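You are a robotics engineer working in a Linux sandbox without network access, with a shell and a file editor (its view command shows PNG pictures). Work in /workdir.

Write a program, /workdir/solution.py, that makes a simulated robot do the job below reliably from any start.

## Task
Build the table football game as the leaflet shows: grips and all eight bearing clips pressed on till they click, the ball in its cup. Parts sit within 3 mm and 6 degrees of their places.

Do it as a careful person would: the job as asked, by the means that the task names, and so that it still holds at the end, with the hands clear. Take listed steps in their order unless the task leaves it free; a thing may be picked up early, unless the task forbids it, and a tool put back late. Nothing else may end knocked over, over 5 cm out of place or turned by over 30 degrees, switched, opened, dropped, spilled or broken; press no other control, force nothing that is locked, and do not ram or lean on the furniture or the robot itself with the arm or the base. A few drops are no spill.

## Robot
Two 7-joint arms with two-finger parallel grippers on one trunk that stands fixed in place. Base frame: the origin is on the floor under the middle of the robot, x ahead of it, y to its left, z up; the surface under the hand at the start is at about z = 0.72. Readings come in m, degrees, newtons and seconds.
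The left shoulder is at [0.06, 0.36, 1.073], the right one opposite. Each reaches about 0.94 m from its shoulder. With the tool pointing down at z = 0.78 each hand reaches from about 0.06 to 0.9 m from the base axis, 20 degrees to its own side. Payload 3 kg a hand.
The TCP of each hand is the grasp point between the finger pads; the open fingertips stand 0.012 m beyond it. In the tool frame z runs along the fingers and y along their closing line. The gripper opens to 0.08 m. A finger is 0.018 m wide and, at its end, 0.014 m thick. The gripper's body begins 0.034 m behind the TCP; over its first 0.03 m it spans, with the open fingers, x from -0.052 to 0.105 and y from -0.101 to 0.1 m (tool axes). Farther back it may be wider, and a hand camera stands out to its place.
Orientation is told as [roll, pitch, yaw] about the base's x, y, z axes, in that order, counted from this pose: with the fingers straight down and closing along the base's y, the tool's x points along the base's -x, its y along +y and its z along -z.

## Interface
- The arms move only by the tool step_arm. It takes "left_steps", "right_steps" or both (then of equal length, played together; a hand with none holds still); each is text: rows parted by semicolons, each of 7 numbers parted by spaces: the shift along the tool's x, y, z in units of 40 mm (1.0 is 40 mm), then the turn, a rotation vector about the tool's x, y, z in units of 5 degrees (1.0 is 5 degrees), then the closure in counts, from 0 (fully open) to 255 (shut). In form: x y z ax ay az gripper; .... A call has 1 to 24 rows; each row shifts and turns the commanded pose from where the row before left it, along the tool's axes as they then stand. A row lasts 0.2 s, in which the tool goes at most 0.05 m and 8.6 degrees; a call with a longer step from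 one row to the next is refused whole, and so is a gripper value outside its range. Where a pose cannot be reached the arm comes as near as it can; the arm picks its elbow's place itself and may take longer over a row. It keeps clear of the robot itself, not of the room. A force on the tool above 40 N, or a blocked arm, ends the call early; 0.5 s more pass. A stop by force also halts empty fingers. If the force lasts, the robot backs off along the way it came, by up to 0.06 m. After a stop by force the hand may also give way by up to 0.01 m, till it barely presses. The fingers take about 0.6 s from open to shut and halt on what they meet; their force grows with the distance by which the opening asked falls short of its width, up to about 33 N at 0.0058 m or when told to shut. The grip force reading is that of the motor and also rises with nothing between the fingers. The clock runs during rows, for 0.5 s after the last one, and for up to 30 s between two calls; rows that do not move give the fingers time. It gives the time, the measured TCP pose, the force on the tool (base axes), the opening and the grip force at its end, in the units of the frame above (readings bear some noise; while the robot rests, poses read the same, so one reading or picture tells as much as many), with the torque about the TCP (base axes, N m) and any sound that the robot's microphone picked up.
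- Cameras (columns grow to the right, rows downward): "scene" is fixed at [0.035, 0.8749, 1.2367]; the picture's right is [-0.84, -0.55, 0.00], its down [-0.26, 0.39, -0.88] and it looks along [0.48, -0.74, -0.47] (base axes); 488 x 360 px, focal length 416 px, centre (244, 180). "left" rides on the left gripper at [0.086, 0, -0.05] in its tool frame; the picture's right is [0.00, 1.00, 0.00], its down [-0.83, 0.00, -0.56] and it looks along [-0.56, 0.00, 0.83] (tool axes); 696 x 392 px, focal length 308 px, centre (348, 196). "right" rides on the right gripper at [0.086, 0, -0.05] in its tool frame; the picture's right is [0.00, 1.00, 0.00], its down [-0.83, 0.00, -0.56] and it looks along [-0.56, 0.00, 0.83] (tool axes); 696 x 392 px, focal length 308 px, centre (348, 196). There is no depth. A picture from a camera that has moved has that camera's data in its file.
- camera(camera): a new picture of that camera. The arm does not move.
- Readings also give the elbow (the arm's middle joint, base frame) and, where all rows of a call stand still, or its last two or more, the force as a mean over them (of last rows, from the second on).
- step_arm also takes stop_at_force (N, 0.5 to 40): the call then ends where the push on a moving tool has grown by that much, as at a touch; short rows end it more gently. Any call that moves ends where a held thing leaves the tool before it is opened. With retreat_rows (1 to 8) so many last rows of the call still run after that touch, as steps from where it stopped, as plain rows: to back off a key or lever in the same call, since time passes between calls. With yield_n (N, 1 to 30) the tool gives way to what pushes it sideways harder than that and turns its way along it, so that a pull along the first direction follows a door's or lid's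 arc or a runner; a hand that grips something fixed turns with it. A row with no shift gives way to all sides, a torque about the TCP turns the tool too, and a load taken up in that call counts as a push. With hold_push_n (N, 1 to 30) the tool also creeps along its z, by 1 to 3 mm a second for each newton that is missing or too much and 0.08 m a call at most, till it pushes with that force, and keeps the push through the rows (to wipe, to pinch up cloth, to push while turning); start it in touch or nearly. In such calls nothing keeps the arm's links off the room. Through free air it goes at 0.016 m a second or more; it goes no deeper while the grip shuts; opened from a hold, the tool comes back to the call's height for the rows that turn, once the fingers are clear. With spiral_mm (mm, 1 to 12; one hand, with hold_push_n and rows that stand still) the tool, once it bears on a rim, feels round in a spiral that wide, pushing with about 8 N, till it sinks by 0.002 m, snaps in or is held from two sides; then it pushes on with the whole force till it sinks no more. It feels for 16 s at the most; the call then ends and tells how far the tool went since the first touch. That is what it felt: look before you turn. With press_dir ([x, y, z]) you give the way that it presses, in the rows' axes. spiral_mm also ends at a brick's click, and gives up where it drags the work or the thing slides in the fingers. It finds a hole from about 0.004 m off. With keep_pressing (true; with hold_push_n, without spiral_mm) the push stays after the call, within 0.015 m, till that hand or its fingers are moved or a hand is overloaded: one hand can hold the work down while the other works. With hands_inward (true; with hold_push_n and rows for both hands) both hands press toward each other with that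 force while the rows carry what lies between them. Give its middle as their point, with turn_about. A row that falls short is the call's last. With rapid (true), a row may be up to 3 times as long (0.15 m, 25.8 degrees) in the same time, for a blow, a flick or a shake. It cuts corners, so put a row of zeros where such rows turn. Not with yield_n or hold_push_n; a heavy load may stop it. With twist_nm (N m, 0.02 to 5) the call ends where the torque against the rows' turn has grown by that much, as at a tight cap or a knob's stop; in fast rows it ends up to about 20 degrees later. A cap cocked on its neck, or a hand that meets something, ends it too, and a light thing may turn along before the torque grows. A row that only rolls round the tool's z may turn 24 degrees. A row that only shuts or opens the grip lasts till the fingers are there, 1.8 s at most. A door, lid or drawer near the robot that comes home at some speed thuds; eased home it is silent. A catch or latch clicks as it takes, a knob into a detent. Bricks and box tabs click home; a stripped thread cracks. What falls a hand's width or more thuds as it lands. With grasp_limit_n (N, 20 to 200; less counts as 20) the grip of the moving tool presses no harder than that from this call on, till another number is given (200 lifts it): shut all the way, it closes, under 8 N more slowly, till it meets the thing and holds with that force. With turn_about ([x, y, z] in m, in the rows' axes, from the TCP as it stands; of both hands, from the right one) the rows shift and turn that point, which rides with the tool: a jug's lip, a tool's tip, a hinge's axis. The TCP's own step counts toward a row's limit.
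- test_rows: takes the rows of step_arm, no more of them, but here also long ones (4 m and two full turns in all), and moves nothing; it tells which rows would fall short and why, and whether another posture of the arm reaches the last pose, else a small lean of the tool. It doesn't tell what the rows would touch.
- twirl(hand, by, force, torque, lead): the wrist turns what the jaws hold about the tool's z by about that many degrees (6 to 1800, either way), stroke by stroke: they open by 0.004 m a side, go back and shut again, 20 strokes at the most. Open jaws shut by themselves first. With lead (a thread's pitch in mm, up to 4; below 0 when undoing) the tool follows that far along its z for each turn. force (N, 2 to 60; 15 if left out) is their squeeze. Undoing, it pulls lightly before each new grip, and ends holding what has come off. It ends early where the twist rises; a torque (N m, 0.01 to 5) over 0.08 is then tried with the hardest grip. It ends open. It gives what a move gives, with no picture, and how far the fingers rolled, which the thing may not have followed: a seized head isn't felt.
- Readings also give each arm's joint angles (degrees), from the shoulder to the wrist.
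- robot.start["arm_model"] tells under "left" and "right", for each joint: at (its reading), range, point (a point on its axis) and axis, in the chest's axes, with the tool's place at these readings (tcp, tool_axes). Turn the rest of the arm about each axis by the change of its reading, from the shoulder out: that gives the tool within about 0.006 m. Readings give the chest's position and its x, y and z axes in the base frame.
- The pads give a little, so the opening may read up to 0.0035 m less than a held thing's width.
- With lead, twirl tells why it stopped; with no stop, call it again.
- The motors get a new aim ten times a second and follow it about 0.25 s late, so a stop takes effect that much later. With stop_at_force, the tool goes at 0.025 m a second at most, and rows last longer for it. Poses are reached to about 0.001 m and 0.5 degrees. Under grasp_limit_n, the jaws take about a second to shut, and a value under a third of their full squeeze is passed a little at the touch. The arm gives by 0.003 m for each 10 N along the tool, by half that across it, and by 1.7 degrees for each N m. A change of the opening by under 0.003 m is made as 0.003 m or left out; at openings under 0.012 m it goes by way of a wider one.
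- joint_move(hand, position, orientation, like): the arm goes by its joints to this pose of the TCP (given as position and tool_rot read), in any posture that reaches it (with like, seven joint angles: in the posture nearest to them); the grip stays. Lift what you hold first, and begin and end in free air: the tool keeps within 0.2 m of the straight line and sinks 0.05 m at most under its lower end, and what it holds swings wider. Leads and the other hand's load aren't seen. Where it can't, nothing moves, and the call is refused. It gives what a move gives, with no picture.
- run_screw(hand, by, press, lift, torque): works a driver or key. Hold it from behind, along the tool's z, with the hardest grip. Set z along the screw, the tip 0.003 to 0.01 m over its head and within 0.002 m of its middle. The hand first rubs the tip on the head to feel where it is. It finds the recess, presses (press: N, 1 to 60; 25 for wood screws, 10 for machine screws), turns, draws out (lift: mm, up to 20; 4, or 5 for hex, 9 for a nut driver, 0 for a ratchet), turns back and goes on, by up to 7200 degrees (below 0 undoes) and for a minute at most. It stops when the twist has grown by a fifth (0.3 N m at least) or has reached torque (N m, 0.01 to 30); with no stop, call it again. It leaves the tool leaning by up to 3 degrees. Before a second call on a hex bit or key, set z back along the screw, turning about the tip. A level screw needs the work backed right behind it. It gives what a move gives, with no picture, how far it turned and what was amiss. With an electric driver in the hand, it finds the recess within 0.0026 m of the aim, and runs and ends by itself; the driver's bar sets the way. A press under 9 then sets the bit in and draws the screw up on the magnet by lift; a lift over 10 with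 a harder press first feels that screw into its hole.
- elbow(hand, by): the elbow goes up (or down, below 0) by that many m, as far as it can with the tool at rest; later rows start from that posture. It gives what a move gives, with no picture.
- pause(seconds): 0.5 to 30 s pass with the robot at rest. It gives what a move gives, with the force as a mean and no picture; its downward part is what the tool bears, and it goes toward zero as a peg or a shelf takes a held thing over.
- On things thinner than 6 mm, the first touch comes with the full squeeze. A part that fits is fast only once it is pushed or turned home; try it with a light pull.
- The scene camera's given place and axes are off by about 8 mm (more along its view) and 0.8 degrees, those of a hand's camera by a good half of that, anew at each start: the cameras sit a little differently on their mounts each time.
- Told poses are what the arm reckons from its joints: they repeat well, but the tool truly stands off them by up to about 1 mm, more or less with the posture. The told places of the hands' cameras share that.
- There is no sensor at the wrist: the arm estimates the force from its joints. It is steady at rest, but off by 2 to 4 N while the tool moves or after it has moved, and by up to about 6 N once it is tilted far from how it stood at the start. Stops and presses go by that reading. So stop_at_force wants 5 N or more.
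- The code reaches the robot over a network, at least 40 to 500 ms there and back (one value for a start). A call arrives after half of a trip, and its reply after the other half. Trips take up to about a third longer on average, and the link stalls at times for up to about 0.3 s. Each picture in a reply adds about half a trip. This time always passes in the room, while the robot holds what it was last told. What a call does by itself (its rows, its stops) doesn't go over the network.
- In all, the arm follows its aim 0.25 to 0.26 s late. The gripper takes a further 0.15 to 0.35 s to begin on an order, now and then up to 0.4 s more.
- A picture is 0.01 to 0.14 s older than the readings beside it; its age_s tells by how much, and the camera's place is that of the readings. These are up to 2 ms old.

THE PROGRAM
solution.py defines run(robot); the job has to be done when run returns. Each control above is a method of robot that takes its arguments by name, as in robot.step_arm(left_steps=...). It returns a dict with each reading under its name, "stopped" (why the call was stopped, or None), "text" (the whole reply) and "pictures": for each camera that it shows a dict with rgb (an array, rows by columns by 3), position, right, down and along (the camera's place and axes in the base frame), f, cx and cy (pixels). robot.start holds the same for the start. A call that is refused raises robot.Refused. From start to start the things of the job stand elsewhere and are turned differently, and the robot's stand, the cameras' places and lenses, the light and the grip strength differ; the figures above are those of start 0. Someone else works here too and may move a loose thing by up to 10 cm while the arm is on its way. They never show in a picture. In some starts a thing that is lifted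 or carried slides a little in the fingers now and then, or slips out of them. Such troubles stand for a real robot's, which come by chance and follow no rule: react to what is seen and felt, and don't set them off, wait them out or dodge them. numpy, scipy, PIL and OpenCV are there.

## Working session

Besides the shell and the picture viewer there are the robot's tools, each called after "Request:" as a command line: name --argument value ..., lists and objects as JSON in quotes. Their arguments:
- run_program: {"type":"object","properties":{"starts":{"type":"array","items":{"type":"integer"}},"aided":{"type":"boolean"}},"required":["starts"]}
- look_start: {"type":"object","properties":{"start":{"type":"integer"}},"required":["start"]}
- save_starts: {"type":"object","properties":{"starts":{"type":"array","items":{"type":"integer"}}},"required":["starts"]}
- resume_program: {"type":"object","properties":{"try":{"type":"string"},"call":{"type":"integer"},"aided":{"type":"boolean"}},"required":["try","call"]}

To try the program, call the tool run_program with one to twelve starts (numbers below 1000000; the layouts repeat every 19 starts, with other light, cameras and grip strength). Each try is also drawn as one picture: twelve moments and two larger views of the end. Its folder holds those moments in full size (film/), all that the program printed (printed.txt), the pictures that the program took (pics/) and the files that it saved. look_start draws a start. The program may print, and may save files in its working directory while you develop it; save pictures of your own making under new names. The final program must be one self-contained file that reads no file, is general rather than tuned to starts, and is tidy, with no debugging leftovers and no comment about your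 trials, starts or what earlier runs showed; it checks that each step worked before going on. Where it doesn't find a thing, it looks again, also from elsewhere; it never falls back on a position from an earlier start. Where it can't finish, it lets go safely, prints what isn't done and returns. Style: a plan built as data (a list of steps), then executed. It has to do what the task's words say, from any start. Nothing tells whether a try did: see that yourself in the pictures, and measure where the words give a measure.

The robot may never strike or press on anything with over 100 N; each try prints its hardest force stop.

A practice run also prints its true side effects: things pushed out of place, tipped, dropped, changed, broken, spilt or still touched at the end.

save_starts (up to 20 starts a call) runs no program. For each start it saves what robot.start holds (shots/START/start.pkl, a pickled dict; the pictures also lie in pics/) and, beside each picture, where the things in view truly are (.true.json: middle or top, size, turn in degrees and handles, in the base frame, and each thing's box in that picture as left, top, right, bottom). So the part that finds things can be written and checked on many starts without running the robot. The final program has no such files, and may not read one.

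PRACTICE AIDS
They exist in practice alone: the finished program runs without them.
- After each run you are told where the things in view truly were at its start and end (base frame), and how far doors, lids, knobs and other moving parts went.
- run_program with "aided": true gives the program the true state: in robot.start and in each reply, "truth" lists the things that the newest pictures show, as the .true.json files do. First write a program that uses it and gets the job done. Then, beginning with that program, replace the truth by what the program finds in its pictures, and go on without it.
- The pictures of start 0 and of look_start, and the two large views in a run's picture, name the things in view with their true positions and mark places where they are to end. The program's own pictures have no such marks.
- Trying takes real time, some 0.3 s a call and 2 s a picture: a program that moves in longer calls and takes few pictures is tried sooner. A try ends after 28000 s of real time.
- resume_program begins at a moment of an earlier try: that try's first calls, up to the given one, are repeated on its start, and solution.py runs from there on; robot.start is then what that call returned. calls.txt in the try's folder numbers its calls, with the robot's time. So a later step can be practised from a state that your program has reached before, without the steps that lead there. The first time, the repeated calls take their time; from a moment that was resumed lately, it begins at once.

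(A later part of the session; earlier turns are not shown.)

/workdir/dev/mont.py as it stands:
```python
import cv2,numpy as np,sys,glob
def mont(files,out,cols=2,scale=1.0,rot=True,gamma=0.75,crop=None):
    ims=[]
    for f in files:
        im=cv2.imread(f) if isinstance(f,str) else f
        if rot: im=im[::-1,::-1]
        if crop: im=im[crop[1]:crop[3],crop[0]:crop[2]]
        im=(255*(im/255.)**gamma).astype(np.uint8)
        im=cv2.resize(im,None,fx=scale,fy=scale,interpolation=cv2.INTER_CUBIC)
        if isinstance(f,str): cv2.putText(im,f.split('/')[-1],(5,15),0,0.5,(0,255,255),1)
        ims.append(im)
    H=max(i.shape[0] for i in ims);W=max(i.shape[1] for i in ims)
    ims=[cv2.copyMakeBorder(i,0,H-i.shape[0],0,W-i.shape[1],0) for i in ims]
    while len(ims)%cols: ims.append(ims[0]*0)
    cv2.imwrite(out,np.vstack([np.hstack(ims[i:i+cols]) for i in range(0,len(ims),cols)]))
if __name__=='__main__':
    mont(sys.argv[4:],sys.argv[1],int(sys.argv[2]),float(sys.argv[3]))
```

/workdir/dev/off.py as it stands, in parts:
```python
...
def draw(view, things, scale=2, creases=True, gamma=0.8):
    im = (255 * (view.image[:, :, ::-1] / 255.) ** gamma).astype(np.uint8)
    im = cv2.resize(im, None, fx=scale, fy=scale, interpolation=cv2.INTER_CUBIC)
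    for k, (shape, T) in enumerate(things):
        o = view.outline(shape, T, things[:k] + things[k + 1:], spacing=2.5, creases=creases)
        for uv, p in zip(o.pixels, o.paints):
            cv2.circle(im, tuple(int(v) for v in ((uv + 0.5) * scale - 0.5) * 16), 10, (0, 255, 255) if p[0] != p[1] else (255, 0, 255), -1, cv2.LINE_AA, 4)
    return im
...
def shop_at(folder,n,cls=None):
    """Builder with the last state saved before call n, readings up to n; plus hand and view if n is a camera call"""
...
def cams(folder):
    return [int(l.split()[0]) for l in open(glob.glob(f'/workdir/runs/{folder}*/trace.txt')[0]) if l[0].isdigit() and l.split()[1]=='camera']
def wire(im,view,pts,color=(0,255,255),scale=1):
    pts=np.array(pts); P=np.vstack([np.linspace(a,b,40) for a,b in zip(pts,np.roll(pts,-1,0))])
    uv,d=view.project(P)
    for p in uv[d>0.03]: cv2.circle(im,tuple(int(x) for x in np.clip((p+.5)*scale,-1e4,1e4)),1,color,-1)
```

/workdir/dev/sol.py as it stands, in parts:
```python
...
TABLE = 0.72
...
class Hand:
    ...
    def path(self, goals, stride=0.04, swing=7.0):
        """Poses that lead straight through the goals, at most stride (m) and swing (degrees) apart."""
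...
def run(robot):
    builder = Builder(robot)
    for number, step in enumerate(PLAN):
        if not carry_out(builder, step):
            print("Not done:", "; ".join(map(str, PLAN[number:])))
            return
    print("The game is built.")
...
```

Request:
run_program --starts '[5,6,7,8,9,10,11,12,13,14,15,16]' --aided true

```text
start 5: the program ran to its end; ended at 1217 s after 754 calls; force stops 0; side effects: none; picture: runs/021_start5/film.png
truly, at the start (base frame, m): table football frame middle [0.552, -0.037, 0.763], turned -88.0 degrees; keeper rod middle [0.59, -0.388, 0.763], turned 90.0 degrees; striker rod middle [0.65, -0.388, 0.763], turned -90.0 degrees; red goal middle [0.467, -0.23, 0.744], turned 116.0 degrees; striker rod middle [0.59, 0.308, 0.763], turned 90.0 degrees; keeper rod middle [0.65, 0.308, 0.763], turned -90.0 degrees; blue goal middle [0.385, 0.413, 0.744], turned 12.0 degrees; rod grip middle [0.449, -0.381, 0.73], turned 156.0 degrees; rod grip middle [0.405, -0.378, 0.73], turned 137.0 degrees; bearing clip middle [0.699, -0.256, 0.729], turned 142.0 degrees; bearing clip middle [0.717, -0.174, 0.729], turned 75.0 degrees; bearing clip middle [0.507, -0.425, 0.729], turned 86.0 degrees; bearing clip middle [0.495, -0.338, 0.729], turned 92.0 degrees; rod grip middle [0.495, 0.244, 0.73], turned -42.0 degrees; rod grip middle [0.544, 0.255, 0.73], turned -31.0 degrees; bearing clip middle [0.391, 0.131, 0.729], turned -147.0 degrees
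truly, at the end (base frame, m): table football frame middle [0.554, -0.039, 0.763], turned -89.0 degrees; keeper rod middle [0.454, -0.059, 0.771], turned 1.0 degrees; striker rod middle [0.588, -0.056, 0.771], turned 173.0 degrees; red goal middle [0.402, -0.046, 0.757], turned 92.0 degrees; striker rod middle [0.52, -0.031, 0.771], turned 1.0 degrees; keeper rod middle [0.654, -0.027, 0.771], turned -179.0 degrees; blue goal middle [0.707, -0.039, 0.757], turned -89.0 degrees; game ball middle [0.552, 0.048, 0.811], turned -111.0 degrees; rod grip middle [0.458, -0.198, 0.782], turned -179.0 degrees; rod grip middle [0.592, -0.195, 0.782], turned 5.0 degrees; bearing clip middle [0.522, -0.134, 0.796], turned -89.0 degrees; bearing clip middle [0.586, 0.05, 0.796], turned 91.0 degrees; bearing clip middle [0.656, -0.131, 0.796], turned -89.0 degrees; bearing clip middle [0.59, -0.132, 0.796], turned 91.0 degrees; rod grip middle [0.517, 0.108, 0.782], turned 1.0 degrees; rod grip middle [0.651, 0.112, 0.782], turned 1.0 degrees
press clip clip on the red keeper rod at the cup's wall: the fingers did not shut on the clip as they should
built
calls 754 t 1217 cpu 101 real 1481

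start 6: the program ran to its end; ended at 1582 s after 1073 calls; force stops 0; side effects: ft grip blue1 is still touched; picture: runs/021_start6/film.png
truly, at the start (base frame, m): table football frame middle [0.596, 0.072, 0.763], turned -90.0 degrees; keeper rod middle [0.69, -0.288, 0.763], turned 90.0 degrees; striker rod middle [0.75, -0.288, 0.763], turned -90.0 degrees; red goal middle [0.779, -0.082, 0.744], turned 61.0 degrees; striker rod middle [0.69, 0.408, 0.763], turned 90.0 degrees; keeper rod middle [0.75, 0.408, 0.763], turned -90.0 degrees; blue goal middle [0.533, 0.225, 0.744], turned -81.0 degrees; game ball middle [0.584, 0.506, 0.73], turned 5.0 degrees; rod grip middle [0.639, -0.118, 0.73], turned -173.0 degrees; rod grip middle [0.463, -0.232, 0.73], turned 122.0 degrees; bearing clip middle [0.581, -0.185, 0.729], turned 48.0 degrees; bearing clip middle [0.493, -0.068, 0.729], turned -70.0 degrees; bearing clip middle [0.6, -0.396, 0.729], turned 167.0 degrees; bearing clip middle [0.524, -0.419, 0.729], turned -49.0 degrees; rod grip middle [0.615, 0.348, 0.73], turned -16.0 degrees; rod grip middle [0.547, 0.37, 0.73], turned -23.0 degrees
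truly, at the end (base frame, m): 
press clip clip on the red keeper rod at the cup's wall: the left arm was stopped: stopped (left hand): the held thing left the tool; the commanded pose is now the measured one
press clip clip on the blue striker rod at the wall without the cup: the right arm was stopped: stopped (right hand): the held thing left the tool; the commanded pose is now the measured one
press clip clip on the red striker rod at the wall without the cup: the clip does not go in
press clip clip on the red striker rod at the wall without the cup: the clip does not go in
GAVE UP at 15 press clip clip on the red striker rod at the wall without the cup
press clip clip on the blue keeper rod at the wall without the cup: the clip does not go in
press clip clip on the blue keeper rod at the wall without the cup: the clip does not go in
GAVE UP at 16 press clip clip on the blue keeper rod at the wall without the cup
press grip blue grip on the blue keeper rod: the right hand fell short by 14 mm (None)
press grip blue grip on the blue keeper rod: the right hand fell short by 13 mm (None)
GAVE UP at 20 press grip blue grip on the blue keeper rod
calls 1073 t 1582 cpu 153 real 2438

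start 7: the program ran to its end; ended at 1244 s after 841 calls; force stops 0; side effects: none; picture: runs/021_start7/film.png
truly, at the start (base frame, m): table football frame middle [0.62, 0.064, 0.763], turned -90.0 degrees; keeper rod middle [0.69, -0.288, 0.763], turned 90.0 degrees; striker rod middle [0.75, -0.288, 0.763], turned -90.0 degrees; red goal middle [0.548, -0.154, 0.744], turned 155.0 degrees; striker rod middle [0.69, 0.408, 0.763], turned 90.0 degrees; keeper rod middle [0.75, 0.408, 0.763], turned -90.0 degrees; blue goal middle [0.606, 0.28, 0.744], turned -41.0 degrees; game ball middle [0.518, 0.298, 0.73], turned -121.0 degrees; rod grip middle [0.613, -0.252, 0.73], turned 128.0 degrees; rod grip middle [0.526, -0.295, 0.73], turned 174.0 degrees; bearing clip middle [0.583, -0.074, 0.729], turned -14.0 degrees; bearing clip middle [0.48, -0.225, 0.729], turned 143.0 degrees; bearing clip middle [0.455, -0.28, 0.729], turned -124.0 degrees; bearing clip middle [0.64, -0.405, 0.729], turned 48.0 degrees; rod grip middle [0.527, 0.395, 0.73], turned -45.0 degrees; rod grip middle [0.466, 0.368, 0.73], turned -32.0 degrees
truly, at the end (base frame, m): table football frame middle [0.563, 0.089, 0.763], turned -90.0 degrees; keeper rod middle [0.464, 0.073, 0.771], turned 0.0 degrees; striker rod middle [0.597, 0.073, 0.771], turned -180.0 degrees; red goal middle [0.411, 0.085, 0.757], turned 90.0 degrees; striker rod middle [0.53, 0.099, 0.771], turned 0.0 degrees; keeper rod middle [0.663, 0.1, 0.771], turned 0.0 degrees; blue goal middle [0.715, 0.086, 0.757], turned -90.0 degrees; game ball middle [0.562, 0.177, 0.811], turned 149.0 degrees; rod grip middle [0.597, -0.066, 0.782], turned 0.0 degrees; rod grip middle [0.463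, -0.066, 0.782], turned 0.0 degrees; bearing clip middle [0.463, -0.006, 0.796], turned -90.0 degrees; bearing clip middle [0.663, -0.005, 0.796], turned 90.0 degrees; bearing clip middle [0.529, -0.006, 0.796], turned 90.0 degrees; bearing clip middle [0.597, -0.005, 0.796], turned -90.0 degrees; rod grip middle [0.662, 0.239, 0.782], turned 0.0 degrees; rod grip middle [0.529, 0.238, 0.782], turned -179.0 degrees
built
calls 841 t 1244 cpu 135 real 1753

start 8: the program ran to its end; ended at 1369 s after 837 calls; force stops 0; side effects: none; picture: runs/021_start8/film.png
truly, at the start (base frame, m): table football frame middle [0.667, 0.011, 0.763], turned -90.0 degrees; keeper rod middle [0.69, -0.338, 0.763], turned 90.0 degrees; striker rod middle [0.75, -0.338, 0.763], turned -90.0 degrees; red goal middle [0.69, -0.138, 0.744], turned 29.0 degrees; striker rod middle [0.69, 0.358, 0.763], turned 90.0 degrees; keeper rod middle [0.75, 0.358, 0.763], turned -90.0 degrees; blue goal middle [0.551, 0.211, 0.744], turned -21.0 degrees; game ball middle [0.487, 0.513, 0.73], turned -177.0 degrees; rod grip middle [0.564, -0.306, 0.73], turned 110.0 degrees; rod grip middle [0.631, -0.289, 0.73], turned 145.0 degrees; bearing clip middle [0.534, -0.39, 0.729], turned -68.0 degrees; bearing clip middle [0.484, -0.441, 0.729], turned -45.0 degrees; bearing clip middle [0.827, -0.156, 0.729], turned -49.0 degrees; bearing clip middle [0.577, -0.126, 0.729], turned 31.0 degrees; rod grip middle [0.605, 0.294, 0.73], turned -34.0 degrees; rod grip middle [0.578, 0.414, 0.73], turned 0.0 degrees
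truly, at the end (base frame, m): table football frame middle [0.67, 0.012, 0.763], turned -90.0 degrees; keeper rod middle [0.57, -0.004, 0.771], turned -180.0 degrees; striker rod middle [0.704, -0.003, 0.771], turned 10.0 degrees; striker rod middle [0.636, 0.022, 0.771], turned -7.0 degrees; keeper rod middle [0.77, 0.023, 0.771], turned -180.0 degrees; blue goal middle [0.822, 0.01, 0.757], turned -90.0 degrees; game ball middle [0.67, 0.1, 0.811], turned 47.0 degrees; rod grip middle [0.704, -0.142, 0.782], turned 1.0 degrees; rod grip middle [0.571, -0.143, 0.782], turned 179.0 degrees; bearing clip middle [0.704, -0.082, 0.796], turned -90.0 degrees; bearing clip middle [0.77, -0.082, 0.796], turned -90.0 degrees; bearing clip middle [0.636, -0.082, 0.796], turned -90.0 degrees; bearing clip middle [0.57, -0.083, 0.796], turned -90.0 degrees; rod grip middle [0.636, 0.161, 0.782], turned 0.0 degrees; rod grip middle [0.77, 0.162, 0.782], turned 0.0 degrees; bearing clip middle [0.769, 0.1, 0.796], turned 90.0 degrees
lower goal blue goal: the fingers did not shut on the goal as they should
built
calls 837 t 1369 cpu 133 real 1689

start 9: the program ran to its end; ended at 1281 s after 769 calls; force stops 0; side effects: none; picture: runs/021_start9/film.png
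truly, at the start (base frame, m): table football frame middle [0.673, 0.038, 0.763], turned -96.0 degrees; keeper rod middle [0.74, -0.288, 0.763], turned 90.0 degrees; striker rod middle [0.8, -0.288, 0.763], turned -90.0 degrees; red goal middle [0.576, -0.157, 0.744], turned -144.0 degrees; striker rod middle [0.74, 0.408, 0.763], turned 90.0 degrees; keeper rod middle [0.8, 0.408, 0.763], turned -90.0 degrees; blue goal middle [0.594, 0.358, 0.744], turned -108.0 degrees; game ball middle [0.785, 0.218, 0.73], turned 99.0 degrees; rod grip middle [0.653, -0.223, 0.73], turned 154.0 degrees; rod grip middle [0.607, -0.306, 0.73], turned 141.0 degrees; bearing clip middle [0.491, -0.257, 0.729], turned -133.0 degrees; bearing clip middle [0.503, -0.115, 0.729], turned 132.0 degrees; bearing clip middle [0.651, -0.373, 0.729], turned -117.0 degrees; bearing clip middle [0.735, -0.118, 0.729], turned -140.0 degrees; rod grip middle [0.646, 0.249, 0.73], turned -36.0 degrees; rod grip middle [0.686, 0.403, 0.73], turned -16.0 degrees
truly, at the end (base frame, m): table football frame middle [0.671, 0.037, 0.763], turned -96.0 degrees; keeper rod middle [0.57, 0.032, 0.771], turned -6.0 degrees; striker rod middle [0.703, 0.02, 0.771], turned 173.0 degrees; red goal middle [0.519, 0.05, 0.757], turned 84.0 degrees; striker rod middle [0.638, 0.051, 0.771], turned 174.0 degrees; keeper rod middle [0.771, 0.036, 0.771], turned 174.0 degrees; blue goal middle [0.822, 0.018, 0.757], turned -96.0 degrees; game ball middle [0.68, 0.124, 0.811], turned 3.0 degrees; rod grip middle [0.554, -0.106, 0.782], turned -6.0 degrees; rod grip middle [0.688, -0.118, 0.782], turned 174.0 degrees; bearing clip middle [0.561, -0.046, 0.796], turned 84.0 degrees; bearing clip middle [0.646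, 0.128, 0.796], turned -96.0 degrees; bearing clip middle [0.694, -0.06, 0.796], turned 84.0 degrees; bearing clip middle [0.627, -0.053, 0.796], turned 84.0 degrees; rod grip middle [0.653, 0.189, 0.782], turned -7.0 degrees; rod grip middle [0.786, 0.174, 0.782], turned -6.0 degrees
built
calls 769 t 1281 cpu 98 real 1873

start 10: the program ran to its end; ended at 1281 s after 859 calls; force stops 0; side effects: none; picture: runs/021_start10/film.png
truly, at the start (base frame, m): table football frame middle [0.548, -0.055, 0.763], turned -86.0 degrees; keeper rod middle [0.59, -0.388, 0.763], turned 90.0 degrees; striker rod middle [0.65, -0.388, 0.763], turned -90.0 degrees; red goal middle [0.438, -0.254, 0.744], turned 177.0 degrees; striker rod middle [0.59, 0.308, 0.763], turned 90.0 degrees; keeper rod middle [0.65, 0.308, 0.763], turned -90.0 degrees; blue goal middle [0.738, 0.201, 0.744], turned -160.0 degrees; game ball middle [0.383, 0.149, 0.73], turned -84.0 degrees; rod grip middle [0.522, -0.346, 0.73], turned 146.0 degrees; rod grip middle [0.438, -0.327, 0.73], turned 168.0 degrees; bearing clip middle [0.331, -0.138, 0.729], turned -55.0 degrees; bearing clip middle [0.466, -0.204, 0.729], turned 7.0 degrees; bearing clip middle [0.33, -0.208, 0.729], turned 119.0 degrees; bearing clip middle [0.397, -0.449, 0.729], turned 52.0 degrees; rod grip middle [0.479, 0.26, 0.73], turned -44.0 degrees; rod grip middle [0.495, 0.366, 0.73], turned -35.0 degrees
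truly, at the end (base frame, m): table football frame middle [0.547, -0.058, 0.763], turned -87.0 degrees; keeper rod middle [0.448, -0.08, 0.771], turned 3.0 degrees; striker rod middle [0.581, -0.074, 0.771], turned 3.0 degrees; red goal middle [0.396, -0.068, 0.757], turned 93.0 degrees; striker rod middle [0.512, -0.05, 0.771], turned -177.0 degrees; keeper rod middle [0.646, -0.045, 0.771], turned -178.0 degrees; blue goal middle [0.699, -0.055, 0.757], turned -88.0 degrees; game ball middle [0.543, 0.029, 0.811], turned 7.0 degrees; rod grip middle [0.587, -0.212, 0.782], turned 3.0 degrees; rod grip middle [0.453, -0.219, 0.782], turned 3.0 degrees; bearing clip middle [0.585, -0.151, 0.796], turned 92.0 degrees; bearing clip middle [0.517, -0.154, 0.796], turned 92.0 degrees; rod grip middle [0.506, 0.089, 0.782], turned 0.0 degrees; rod grip middle [0.641, 0.094, 0.782], turned -177.0 degrees; bearing clip middle [0.509, 0.028, 0.796], turned -88.0 degrees; bearing clip middle [0.577, 0.031, 0.796], turned -88.0 degrees
press grip blue grip on the blue keeper rod: the grip met something
built
calls 859 t 1281 cpu 147 real 1805

start 11: the program ran to its end; ended at 2077 s after 1252 calls; force stops 0; side effects: ft clip b4 on the floor; ft ball on the floor; picture: runs/021_start11/film.png
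truly, at the start (base frame, m): table football frame middle [0.598, -0.045, 0.763], turned 88.0 degrees; keeper rod middle [0.69, -0.388, 0.763], turned 90.0 degrees; striker rod middle [0.75, -0.388, 0.763], turned -90.0 degrees; red goal middle [0.543, -0.463, 0.744], turned 114.0 degrees; striker rod middle [0.69, 0.308, 0.763], turned 90.0 degrees; keeper rod middle [0.75, 0.308, 0.763], turned -90.0 degrees; blue goal middle [0.52, 0.277, 0.744], turned -106.0 degrees; game ball middle [0.635, 0.149, 0.73], turned -104.0 degrees; rod grip middle [0.6, -0.286, 0.73], turned 120.0 degrees; rod grip middle [0.609, -0.435, 0.73], turned 118.0 degrees; bearing clip middle [0.468, -0.325, 0.729], turned 91.0 degrees; bearing clip middle [0.522, -0.292, 0.729], turned 142.0 degrees; bearing clip middle [0.468, -0.234, 0.729], turned 54.0 degrees; bearing clip middle [0.631, -0.218, 0.729], turned -132.0 degrees; rod grip middle [0.595, 0.214, 0.73], turned -38.0 degrees; rod grip middle [0.599, 0.331, 0.73], turned -19.0 degrees
truly, at the end (base frame, m): table football frame middle [0.599, -0.044, 0.763], turned 89.0 degrees; keeper rod middle [0.699, -0.031, 0.771], turned 179.0 degrees; striker rod middle [0.565, -0.028, 0.771], turned 179.0 degrees; red goal middle [0.751, -0.044, 0.757], turned -91.0 degrees; striker rod middle [0.632, -0.055, 0.771], turned -1.0 degrees; blue goal middle [0.447, -0.037, 0.757], turned 89.0 degrees; rod grip middle [0.703, 0.108, 0.782], turned 179.0 degrees; rod grip middle [0.569, 0.111, 0.782], turned 179.0 degrees; bearing clip middle [0.697, -0.134, 0.796], turned 88.0 degrees; bearing clip middle [0.631, -0.132, 0.796], turned -91.0 degrees; bearing clip middle [0.701, 0.048, 0.796], turned -91.0 degrees; bearing clip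 middle [0.635, 0.05, 0.796], turned 89.0 degrees; red tape gun middle [0.614, 0.674, 0.749], turned 10.0 degrees; grip ring middle [0.634, -0.78, 0.728], turned -90.0 degrees; counter head middle [0.775, -0.82, 0.743], turned -90.0 degrees
make room: the fingers did not shut on the clip as they should
press clip clip on the red striker rod at the wall without the cup: there is no room to take the clip
press clip clip on the red striker rod at the wall without the cup: there is no room to take the clip
GAVE UP at 15 press clip clip on the red striker rod at the wall without the cup
press clip clip on the blue keeper rod at the wall without the cup: there is no room to take the clip
press clip clip on the blue keeper rod at the wall without the cup: there is no room to take the clip
GAVE UP at 16 press clip clip on the blue keeper rod at the wall without the cup
place ball ball: no ball is to be seen
place ball ball: no ball is to be seen
GAVE UP at 25 place ball ball
calls 1252 t 2077 cpu 304 real 2231

start 12: the program ran to its end; ended at 1529 s after 998 calls; force stops 0; side effects: none; picture: runs/021_start12/film.png
truly, at the start (base frame, m): table football frame middle [0.447, 0.027, 0.763], turned 89.0 degrees; keeper rod middle [0.54, -0.338, 0.763], turned 90.0 degrees; striker rod middle [0.6, -0.338, 0.763], turned -90.0 degrees; red goal middle [0.66, -0.024, 0.744], turned 97.0 degrees; striker rod middle [0.54, 0.358, 0.763], turned 90.0 degrees; keeper rod middle [0.6, 0.358, 0.763], turned -90.0 degrees; blue goal middle [0.309, 0.296, 0.744], turned -79.0 degrees; game ball middle [0.477, 0.205, 0.73], turned -53.0 degrees; rod grip middle [0.32, -0.274, 0.73], turned 131.0 degrees; rod grip middle [0.488, -0.315, 0.73], turned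 174.0 degrees; bearing clip middle [0.534, -0.137, 0.729], turned -58.0 degrees; bearing clip middle [0.43, -0.122, 0.729], turned -153.0 degrees; bearing clip middle [0.355, -0.358, 0.729], turned -97.0 degrees; rod grip middle [0.452, 0.321, 0.73], turned -13.0 degrees; rod grip middle [0.46, 0.454, 0.73], turned -50.0 degrees; bearing clip middle [0.425, 0.21, 0.729], turned 146.0 degrees
truly, at the end (base frame, m): table football frame middle [0.448, 0.026, 0.763], turned 89.0 degrees; keeper rod middle [0.548, 0.041, 0.771], turned 179.0 degrees; striker rod middle [0.414, 0.044, 0.771], turned 179.0 degrees; red goal middle [0.599, 0.026, 0.757], turned -91.0 degrees; striker rod middle [0.481, 0.018, 0.771], turned 179.0 degrees; keeper rod middle [0.347, 0.019, 0.771], turned -1.0 degrees; blue goal middle [0.296, 0.032, 0.757], turned 88.0 degrees; game ball middle [0.446, -0.062, 0.811], turned 52.0 degrees; rod grip middle [0.551, 0.18, 0.782], turned 179.0 degrees; rod grip middle [0.417, 0.182, 0.782], turned -1.0 degrees; bearing clip middle [0.48, -0.062, 0.796], turned 89.0 degrees; bearing clip middle [0.546, -0.064, 0.796], turned -91.0 degrees; bearing clip middle [0.346, -0.06, 0.796], turned -91.0 degrees; bearing clip middle [0.412, -0.061, 0.796], turned -91.0 degrees; rod grip middle [0.478, -0.121, 0.782], turned 5.0 degrees; rod grip middle [0.344, -0.12, 0.782], turned -1.0 degrees
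make room: the left arm was stopped: stopped (left hand): the held thing left the tool; the commanded pose is now the measured one
press clip clip on the blue keeper rod at the wall without the cup: the clip does not go in
press clip clip on the blue keeper rod at the wall without the cup: the clip does not go in
GAVE UP at 16 press clip clip on the blue keeper rod at the wall without the cup
built
calls 998 t 1529 cpu 144 real 1803

start 13: the program ran to its end; ended at 3884 s after 2090 calls; force stops 0; side effects: ft clip r1 on the floor; ft clip r4 on the floor; picture: runs/021_start13/film.png
truly, at the start (base frame, m): table football frame middle [0.639, 0.001, 0.763], turned -87.0 degrees; keeper rod middle [0.69, -0.338, 0.763], turned 90.0 degrees; striker rod middle [0.75, -0.338, 0.763], turned -90.0 degrees; red goal middle [0.821, -0.154, 0.744], turned 100.0 degrees; striker rod middle [0.69, 0.358, 0.763], turned 90.0 degrees; keeper rod middle [0.75, 0.358, 0.763], turned -90.0 degrees; blue goal middle [0.679, 0.165, 0.744], turned 161.0 degrees; game ball middle [0.591, 0.485, 0.73], turned -80.0 degrees; rod grip middle [0.56, -0.239, 0.73], turned 172.0 degrees; rod grip middle [0.62, -0.36, 0.73], turned 159.0 degrees; bearing clip middle [0.568, -0.148, 0.729], turned 164.0 degrees; bearing clip middle [0.731, -0.154, 0.729], turned 84.0 degrees; bearing clip middle [0.426, -0.252, 0.729], turned 16.0 degrees; bearing clip middle [0.457, -0.15, 0.729], turned -129.0 degrees; rod grip middle [0.569, 0.331, 0.73], turned -66.0 degrees; rod grip middle [0.502, 0.305, 0.73], turned -41.0 degrees
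truly, at the end (base frame, m): table football frame middle [0.641, 0.001, 0.763], turned -88.0 degrees; keeper rod middle [0.544, -0.02, 0.771], turned 2.0 degrees; striker rod middle [0.676, -0.015, 0.771], turned 2.0 degrees; red goal middle [0.49, -0.009, 0.757], turned 93.0 degrees; striker rod middle [0.607, 0.009, 0.771], turned -178.0 degrees; keeper rod middle [0.741, 0.015, 0.771], turned -178.0 degrees; blue goal middle [0.793, 0.004, 0.757], turned -88.0 degrees; game ball middle [0.638, 0.089, 0.811], turned -170.0 degrees; rod grip middle [0.548, -0.159, 0.782], turned 2.0 degrees; rod grip middle [0.682, -0.154, 0.782], turned -178.0 degrees; bearing clip middle [0.381, -0.141, 0.009], turned 91.0 degrees; bearing clip middle [0.545, -0.098, 0.796], turned -88.0 degrees; bearing clip middle [0.611, -0.095, 0.796], turned 92.0 degrees; rod grip middle [0.735, 0.154, 0.782], turned -177.0 degrees; rod grip middle [0.601, 0.148, 0.782], turned -177.0 degrees; bearing clip middle [0.538, 0.084, 0.796], turned 92.0 degrees
lower goal blue goal: the fingers did not shut on the goal as they should
press clip clip on the red striker rod at the wall without the cup: the clip could not be taken
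press clip clip on the red striker rod at the wall without the cup: the clip could not be taken
GAVE UP at 15 press clip clip on the red striker rod at the wall without the cup
press clip clip on the blue keeper rod at the wall without the cup: the clip could not be taken
press clip clip on the blue keeper rod at the wall without the cup: the clip could not be taken
GAVE UP at 16 press clip clip on the blue keeper rod at the wall without the cup
built
calls 2090 t 3884 cpu 661 real 5210

start 14: the program ran to its end; ended at 3080 s after 1533 calls; force stops 0; side effects: ft clip b3 on the floor; picture: runs/021_start14/film.png
truly, at the start (base frame, m): table football frame middle [0.606, -0.079, 0.763], turned -91.0 degrees; keeper rod middle [0.69, -0.438, 0.763], turned 90.0 degrees; striker rod middle [0.75, -0.438, 0.763], turned -90.0 degrees; red goal middle [0.739, -0.236, 0.744], turned 3.0 degrees; striker rod middle [0.69, 0.258, 0.763], turned 90.0 degrees; keeper rod middle [0.75, 0.258, 0.763], turned -90.0 degrees; blue goal middle [0.549, 0.093, 0.744], turned 164.0 degrees; game ball middle [0.458, 0.189, 0.73], turned -148.0 degrees; rod grip middle [0.601, -0.396, 0.73], turned 177.0 degrees; rod grip middle [0.527, -0.513, 0.73], turned 122.0 degrees; bearing clip middle [0.818, -0.266, 0.729], turned 90.0 degrees; bearing clip middle [0.484, -0.277, 0.729], turned -170.0 degrees; bearing clip middle [0.652, -0.256, 0.729], turned -72.0 degrees; bearing clip middle [0.58, -0.458, 0.729], turned 142.0 degrees; rod grip middle [0.625, 0.216, 0.73], turned -47.0 degrees; rod grip middle [0.569, 0.176, 0.73], turned -44.0 degrees
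truly, at the end (base frame, m): table football frame middle [0.606, -0.079, 0.763], turned -91.0 degrees; keeper rod middle [0.505, -0.094, 0.771], turned -1.0 degrees; striker rod middle [0.639, -0.097, 0.771], turned 81.0 degrees; red goal middle [0.454, -0.079, 0.757], turned 89.0 degrees; striker rod middle [0.571, -0.07, 0.771], turned -87.0 degrees; keeper rod middle [0.706, -0.071, 0.771], turned 179.0 degrees; blue goal middle [0.758, -0.084, 0.757], turned -90.0 degrees; game ball middle [0.607, 0.008, 0.811], turned 72.0 degrees; rod grip middle [0.503, -0.233, 0.782], turned -1.0 degrees; rod grip middle [0.637, -0.236, 0.782], turned 179.0 degrees; bearing clip middle [0.641, 0.009, 0.796], turned -91.0 degrees; bearing clip middle [0.504, -0.171, 0.796], turned -91.0 degrees; bearing clip middle [0.57, -0.172, 0.796], turned 89.0 degrees; bearing clip middle [0.638, -0.173, 0.796], turned 89.0 degrees; rod grip middle [0.573, 0.069, 0.782], turned 180.0 degrees; rod grip middle [0.708, 0.068, 0.782], turned -1.0 degrees
lower goal red goal: the goal has slipped out
lower goal red goal: the goal could not be taken
GAVE UP at 2 lower goal red goal
press clip clip on the red striker rod at the wall without the cup: the fingers did not shut on the clip as they should
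press clip clip on the blue keeper rod at the wall without the cup: the clip does not go in
press clip clip on the blue keeper rod at the wall without the cup: the clip could not be taken
GAVE UP at 16 press clip clip on the blue keeper rod at the wall without the cup
built
calls 1533 t 3080 cpu 484 real 3178

start 15: the program ran to its end; ended at 1288 s after 790 calls; force stops 0; side effects: none; picture: runs/021_start15/film.png
truly, at the start (base frame, m): table football frame middle [0.478, -0.113, 0.763], turned -91.0 degrees; keeper rod middle [0.54, -0.438, 0.763], turned 90.0 degrees; striker rod middle [0.6, -0.438, 0.763], turned -90.0 degrees; red goal middle [0.657, -0.278, 0.744], turned -72.0 degrees; striker rod middle [0.54, 0.258, 0.763], turned 90.0 degrees; keeper rod middle [0.6, 0.258, 0.763], turned -90.0 degrees; blue goal middle [0.663, 0.23, 0.744], turned -136.0 degrees; game ball middle [0.293, 0.366, 0.73], turned 71.0 degrees; rod grip middle [0.334, -0.337, 0.73], turned -174.0 degrees; rod grip middle [0.402, -0.529, 0.73], turned 111.0 degrees; bearing clip middle [0.437, 0.025, 0.729], turned 69.0 degrees; bearing clip middle [0.468, -0.374, 0.729], turned -69.0 degrees; bearing clip middle [0.44, -0.317, 0.729], turned -121.0 degrees; bearing clip middle [0.317, -0.467, 0.729], turned 4.0 degrees; rod grip middle [0.487, 0.24, 0.73], turned -29.0 degrees; rod grip middle [0.461, 0.344, 0.73], turned 1.0 degrees
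truly, at the end (base frame, m): table football frame middle [0.478, -0.113, 0.763], turned -91.0 degrees; keeper rod middle [0.378, -0.128, 0.771], turned -1.0 degrees; striker rod middle [0.512, -0.132, 0.771], turned -1.0 degrees; red goal middle [0.326, -0.114, 0.757], turned 89.0 degrees; striker rod middle [0.445, -0.105, 0.771], turned -2.0 degrees; keeper rod middle [0.579, -0.106, 0.771], turned 179.0 degrees; blue goal middle [0.63, -0.12, 0.757], turned -91.0 degrees; game ball middle [0.48, -0.027, 0.811], turned 74.0 degrees; rod grip middle [0.375, -0.267, 0.782], turned -1.0 degrees; rod grip middle [0.509, -0.271, 0.782], turned 178.0 degrees; bearing clip middle [0.58, -0.028, 0.796], turned -91.0 degrees; bearing clip middle [0.376, -0.206, 0.796], turned 89.0 degrees; bearing clip middle [0.442, -0.207, 0.796], turned -91.0 degrees; bearing clip middle [0.51, -0.209, 0.796], turned 89.0 degrees; rod grip middle [0.582, 0.033, 0.782], turned -1.0 degrees; rod grip middle [0.448, 0.034, 0.782], turned -1.0 degrees
built
calls 790 t 1288 cpu 104 real 1801

start 16: the program ran to its end; ended at 1236 s after 808 calls; force stops 0; side effects: none; picture: runs/021_start16/film.png
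truly, at the start (base frame, m): table football frame middle [0.545, -0.003, 0.763], turned -102.0 degrees; keeper rod middle [0.59, -0.388, 0.763], turned 90.0 degrees; striker rod middle [0.65, -0.388, 0.763], turned -90.0 degrees; red goal middle [0.361, -0.436, 0.744], turned 130.0 degrees; striker rod middle [0.59, 0.308, 0.763], turned 90.0 degrees; keeper rod middle [0.65, 0.308, 0.763], turned -90.0 degrees; blue goal middle [0.387, 0.201, 0.744], turned 2.0 degrees; game ball middle [0.465, 0.455, 0.73], turned 139.0 degrees; rod grip middle [0.536, -0.282, 0.73], turned 164.0 degrees; rod grip middle [0.537, -0.42, 0.73], turned 173.0 degrees; bearing clip middle [0.376, -0.186, 0.729], turned 137.0 degrees; bearing clip middle [0.451, -0.227, 0.729], turned -36.0 degrees; bearing clip middle [0.433, -0.408, 0.729], turned -121.0 degrees; bearing clip middle [0.564, -0.208, 0.729], turned -156.0 degrees; rod grip middle [0.542, 0.227, 0.73], turned -46.0 degrees; rod grip middle [0.504, 0.354, 0.73], turned -32.0 degrees
truly, at the end (base frame, m): table football frame middle [0.546, -0.003, 0.763], turned -102.0 degrees; keeper rod middle [0.445, 0.002, 0.771], turned -12.0 degrees; striker rod middle [0.575, -0.026, 0.771], turned 168.0 degrees; red goal middle [0.396, 0.025, 0.757], turned 79.0 degrees; striker rod middle [0.515, 0.014, 0.771], turned 169.0 degrees; keeper rod middle [0.646, -0.014, 0.771], turned 168.0 degrees; blue goal middle [0.694, -0.037, 0.757], turned -102.0 degrees; game ball middle [0.564, 0.084, 0.811], turned -52.0 degrees; rod grip middle [0.416, -0.134, 0.782], turned -12.0 degrees; rod grip middle [0.548, -0.162, 0.782], turned -12.0 degrees; bearing clip middle [0.429, -0.075, 0.796], turned 78.0 degrees; bearing clip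 middle [0.662, 0.063, 0.796], turned -102.0 degrees; bearing clip middle [0.494, -0.088, 0.796], turned 78.0 degrees; bearing clip middle [0.597, 0.076, 0.796], turned -102.0 degrees; rod grip middle [0.674, 0.122, 0.782], turned 168.0 degrees; rod grip middle [0.543, 0.15, 0.782], turned -12.0 degrees
built
calls 808 t 1236 cpu 141 real 1728
```

```bash
cd /workdir; for s in 11 13 14; do echo == $s; grep -n "thud\|# set down\|TROUBLE\|## STEP [124] " runs/021_start$s/trace.txt | cut -c1-170 | head -40; done
```

```text
== 11
55:   ## STEP 1 make room cpu31 real187
68:   # set down grip [0.56, 0.42, 0.73] 45.0
90:   # set down clip [0.4, 0.28, 0.72] -135.0
96:79 step_arm  t147.5 l p[399.9, 279.6, 735.5] r[0.0, 0.1, -45.0] F[1.3, 0.9, 0.0] w36.5  heard=thud, thud
112:   # set down clip [0.43, 0.21, 0.72] 45.0
136:   # set down clip [0.52, -0.35, 0.72] 45.0
155:   # TROUBLE make room the fingers did not shut on the clip as they should
181:   # set down ball [0.4, 0.28, 0.7299] 90.0
187:149 step_arm  t268.0 l p[404.7, 279.6, 735.9] r[-0.1, 9.9, 0.0] F[1.3, -0.2, 0.4] w29.4  heard=thud
188:150 step_arm  t269.6 l p[403.5, 280.0, 828.7] r[-0.1, 9.9, 0.0] F[1.8, 0.4, -1.5] w29.4  heard=thud
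192:   ## STEP 2 lower goal red goal cpu44 real374
260:   ## STEP 4 make room cpu49 real468
626:   # TROUBLE press clip clip on the red striker rod at the wall without the cup there is no room to take the clip
694:   # TROUBLE press clip clip on the red striker rod at the wall without the cup there is no room to take the clip
718:   # TROUBLE press clip clip on the blue keeper rod at the wall without the cup there is no room to take the clip
727:   # TROUBLE press clip clip on the blue keeper rod at the wall without the cup there is no room to take the clip
750:   # set down grip [0.46, -0.32, 0.73] -135.0
837:   # set down grip [0.55, -0.33, 0.73] 0.0
928:   # set down grip [0.54, 0.27, 0.73] 135.0
1014:   # set down grip [0.56, 0.28, 0.73] 135.0
1379:   # TROUBLE place ball ball no ball is to be seen
1618:   # TROUBLE place ball ball no ball is to be seen
== 13
111:   ## STEP 1 make room cpu62 real332
126:   # set down grip [0.55, -0.32, 0.73] 0.0
150:   # set down clip [0.44, 0.23, 0.72] 0.0
172:   # set down clip [0.53, 0.38, 0.72] 0.0
196:   # set down clip [0.49, -0.28, 0.72] 90.0
218:   # set down clip [0.34, -0.04, 0.72] -45.0
224:184 step_arm  t381.8 r p[340.3, -39.4, 736.1] r[0.0, -14.9, -135.1] F[-1.3, 0.4, 0.1] w36.4  heard=thud
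225:185 step_arm  t383.6 r p[340.5, -39.8, 829.2] r[0.0, -14.8, -135.1] F[-0.7, -0.9, -0.9] w36.4  heard=thud
240:   # set down clip [0.38, -0.14, 0.72] 0.0
246:201 step_arm  t421.2 r p[380.0, -140.4, 734.0] r[0.1, 0.1, 179.8] F[0.0, -1.1, -0.6] w33.3  heard=thud
247:202 step_arm  t422.9 r p[379.1, -140.1, 827.2] r[0.1, 0.1, 179.8] F[-0.3, -0.1, -1.9] w33.3  heard=thud
270:   ## STEP 2 lower goal red goal cpu76 real551
311:   # TROUBLE lower goal blue goal the fingers did not shut on the goal as they should
361:   ## STEP 4 make room cpu87 real669
1044:   # TROUBLE press clip clip on the red striker rod at the wall without the cup the clip could not be taken
1466:   # TROUBLE press clip clip on the red striker rod at the wall without the cup the clip could not be taken
1872:   # TROUBLE press clip clip on the blue keeper rod at the wall without the cup the clip could not be taken
2245:   # TROUBLE press clip clip on the blue keeper rod at the wall without the cup the clip could not be taken
== 14
46:   ## STEP 1 make room cpu29 real177
61:   # set down grip [0.46, 0.28, 0.73] 0.0
83:   # set down clip [0.56, 0.36, 0.72] 45.0
107:   # set down clip [0.52, -0.39, 0.72] 0.0
118:   ## STEP 2 lower goal red goal cpu34 real292
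139:   # TROUBLE lower goal red goal the goal has slipped out
876:   # TROUBLE lower goal red goal the goal could not be taken
922:   ## STEP 4 make room cpu359 real1484
935:   # set down clip [0.44, -0.37, 0.72] 0.0
1328:   # TROUBLE press clip clip on the red striker rod at the wall without the cup the fingers did not shut on the clip as they should
1464:   # TROUBLE press clip clip on the blue keeper rod at the wall without the cup the clip does not go in
1466:   # set down clip [0.3, -0.09, 0.72] 0.0
1472:1135 step_arm  t2369.3 l p[300.9, -90.3, 736.3] r[0.0, 12.1, -0.1] F[0.5, 1.1, 2.5] w30.4  heard=thud, thud
1647:   # TROUBLE press clip clip on the blue keeper rod at the wall without the cup the clip could not be taken
```

```bash
cd /workdir; for s in 11 13 14; do echo == $s; grep "# noted" runs/021_start$s/trace.txt | head -9 | cut -c1-620; done
```

```text
== 11
   # noted rgoal:0.94@545,-463 rgrip:0.90@602,-286 rgrip:0.89@611,-436 bgoal:0.92@520,279 bgrip:0.93@595,215 bgrip:0.84@600,333 clip:0.87@452,335 clip:0.59@473,435 clip:0.92@502,162 ring:0.88@505,386 clip:0.85@544,126 clip:0.91@470,-324 clip:0.88@470,-234 clip:0.92@523,-292 clip:0.90@630,-217 ball:0.90@635,149
   # noted 
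   # noted 
   # noted 
   # noted clip:0.86@568,-164
   # noted clip:0.54@278,-186 clip:0.52@464,-149 clip:0.60@488,-150
   # noted clip:0.51@376,-334
   # noted clip:0.51@457,-153
   # noted clip:0.53@375,-408
== 13
   # noted rgrip:0.95@560,-239 rgrip:0.91@620,-361 rgoal:0.89@822,-155 bgrip:0.94@501,306 bgrip:0.95@571,331 bgoal:0.82@680,163 clip:0.92@509,209 ring:0.61@507,432 clip:0.91@551,262 clip:0.92@645,221 clip:0.86@765,148 clip:0.84@427,-252 clip:0.89@732,-155 ball:0.68@593,484
   # noted 
   # noted clip:0.92@457,-151
   # noted 
   # noted 
   # noted clip:0.57@357,-87
   # noted clip:0.87@568,-148
   # noted clip:0.61@263,331 clip:0.54@366,126
   # noted 
== 14
   # noted rgrip:0.91@528,-513 rgrip:0.91@600,-398 rgoal:0.91@738,-238 bgoal:0.87@549,93 bgrip:0.89@568,176 bgrip:0.93@624,217 clip:0.82@438,376 clip:0.94@473,125 clip:0.87@505,223 ring:0.82@505,334 clip:0.80@557,275 clip:0.51@748,342 clip:0.55@395,-595 clip:0.92@483,-279 clip:0.88@580,-458 clip:0.92@653,-256 clip:0.90@817,-268 ball:0.85@457,188
   # noted clip:0.59@339,-319
   # noted clip:0.53@397,274 ring:0.56@460,256 clip:0.70@264,44
   # noted clip:0.51@279,-206
   # noted clip:0.56@398,481
   # noted clip:0.77@349,-367
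   # noted clip:0.53@394,-101 clip:0.51@343,-156
   # noted 
   # noted clip:0.59@330,36
```

```bash
cd /workdir; export OMP_NUM_THREADS=1 OPENBLAS_NUM_THREADS=1; cat > tmp/d6.py <<'E'
import sys; sys.path.insert(0,'/workdir/dev')
from off import *
ims=[]
for f in ('021_start11','021_start13','021_start14'):
    cs=[n for n in cams(f) if n<50]
    for n in (cs[4],cs[10]):
        shop,hand,view=shop_at(f,n)
        im=draw(view,[],1)
        h=cv2.convexHull(shop.ground[:,:2].astype(np.float32))[:,0]
        wire(im,view,np.c_[h,np.full(len(h),TABLE)])
        cv2.imwrite(f'tmp/g{f[-2:]}_{n}.png',im); ims.append(f'tmp/g{f[-2:]}_{n}.png')
import subprocess; subprocess.run(['python','dev/mont.py','tmp/m.png','2','1',*ims])
E
python tmp/d6.py
```

```text
(no output)
```

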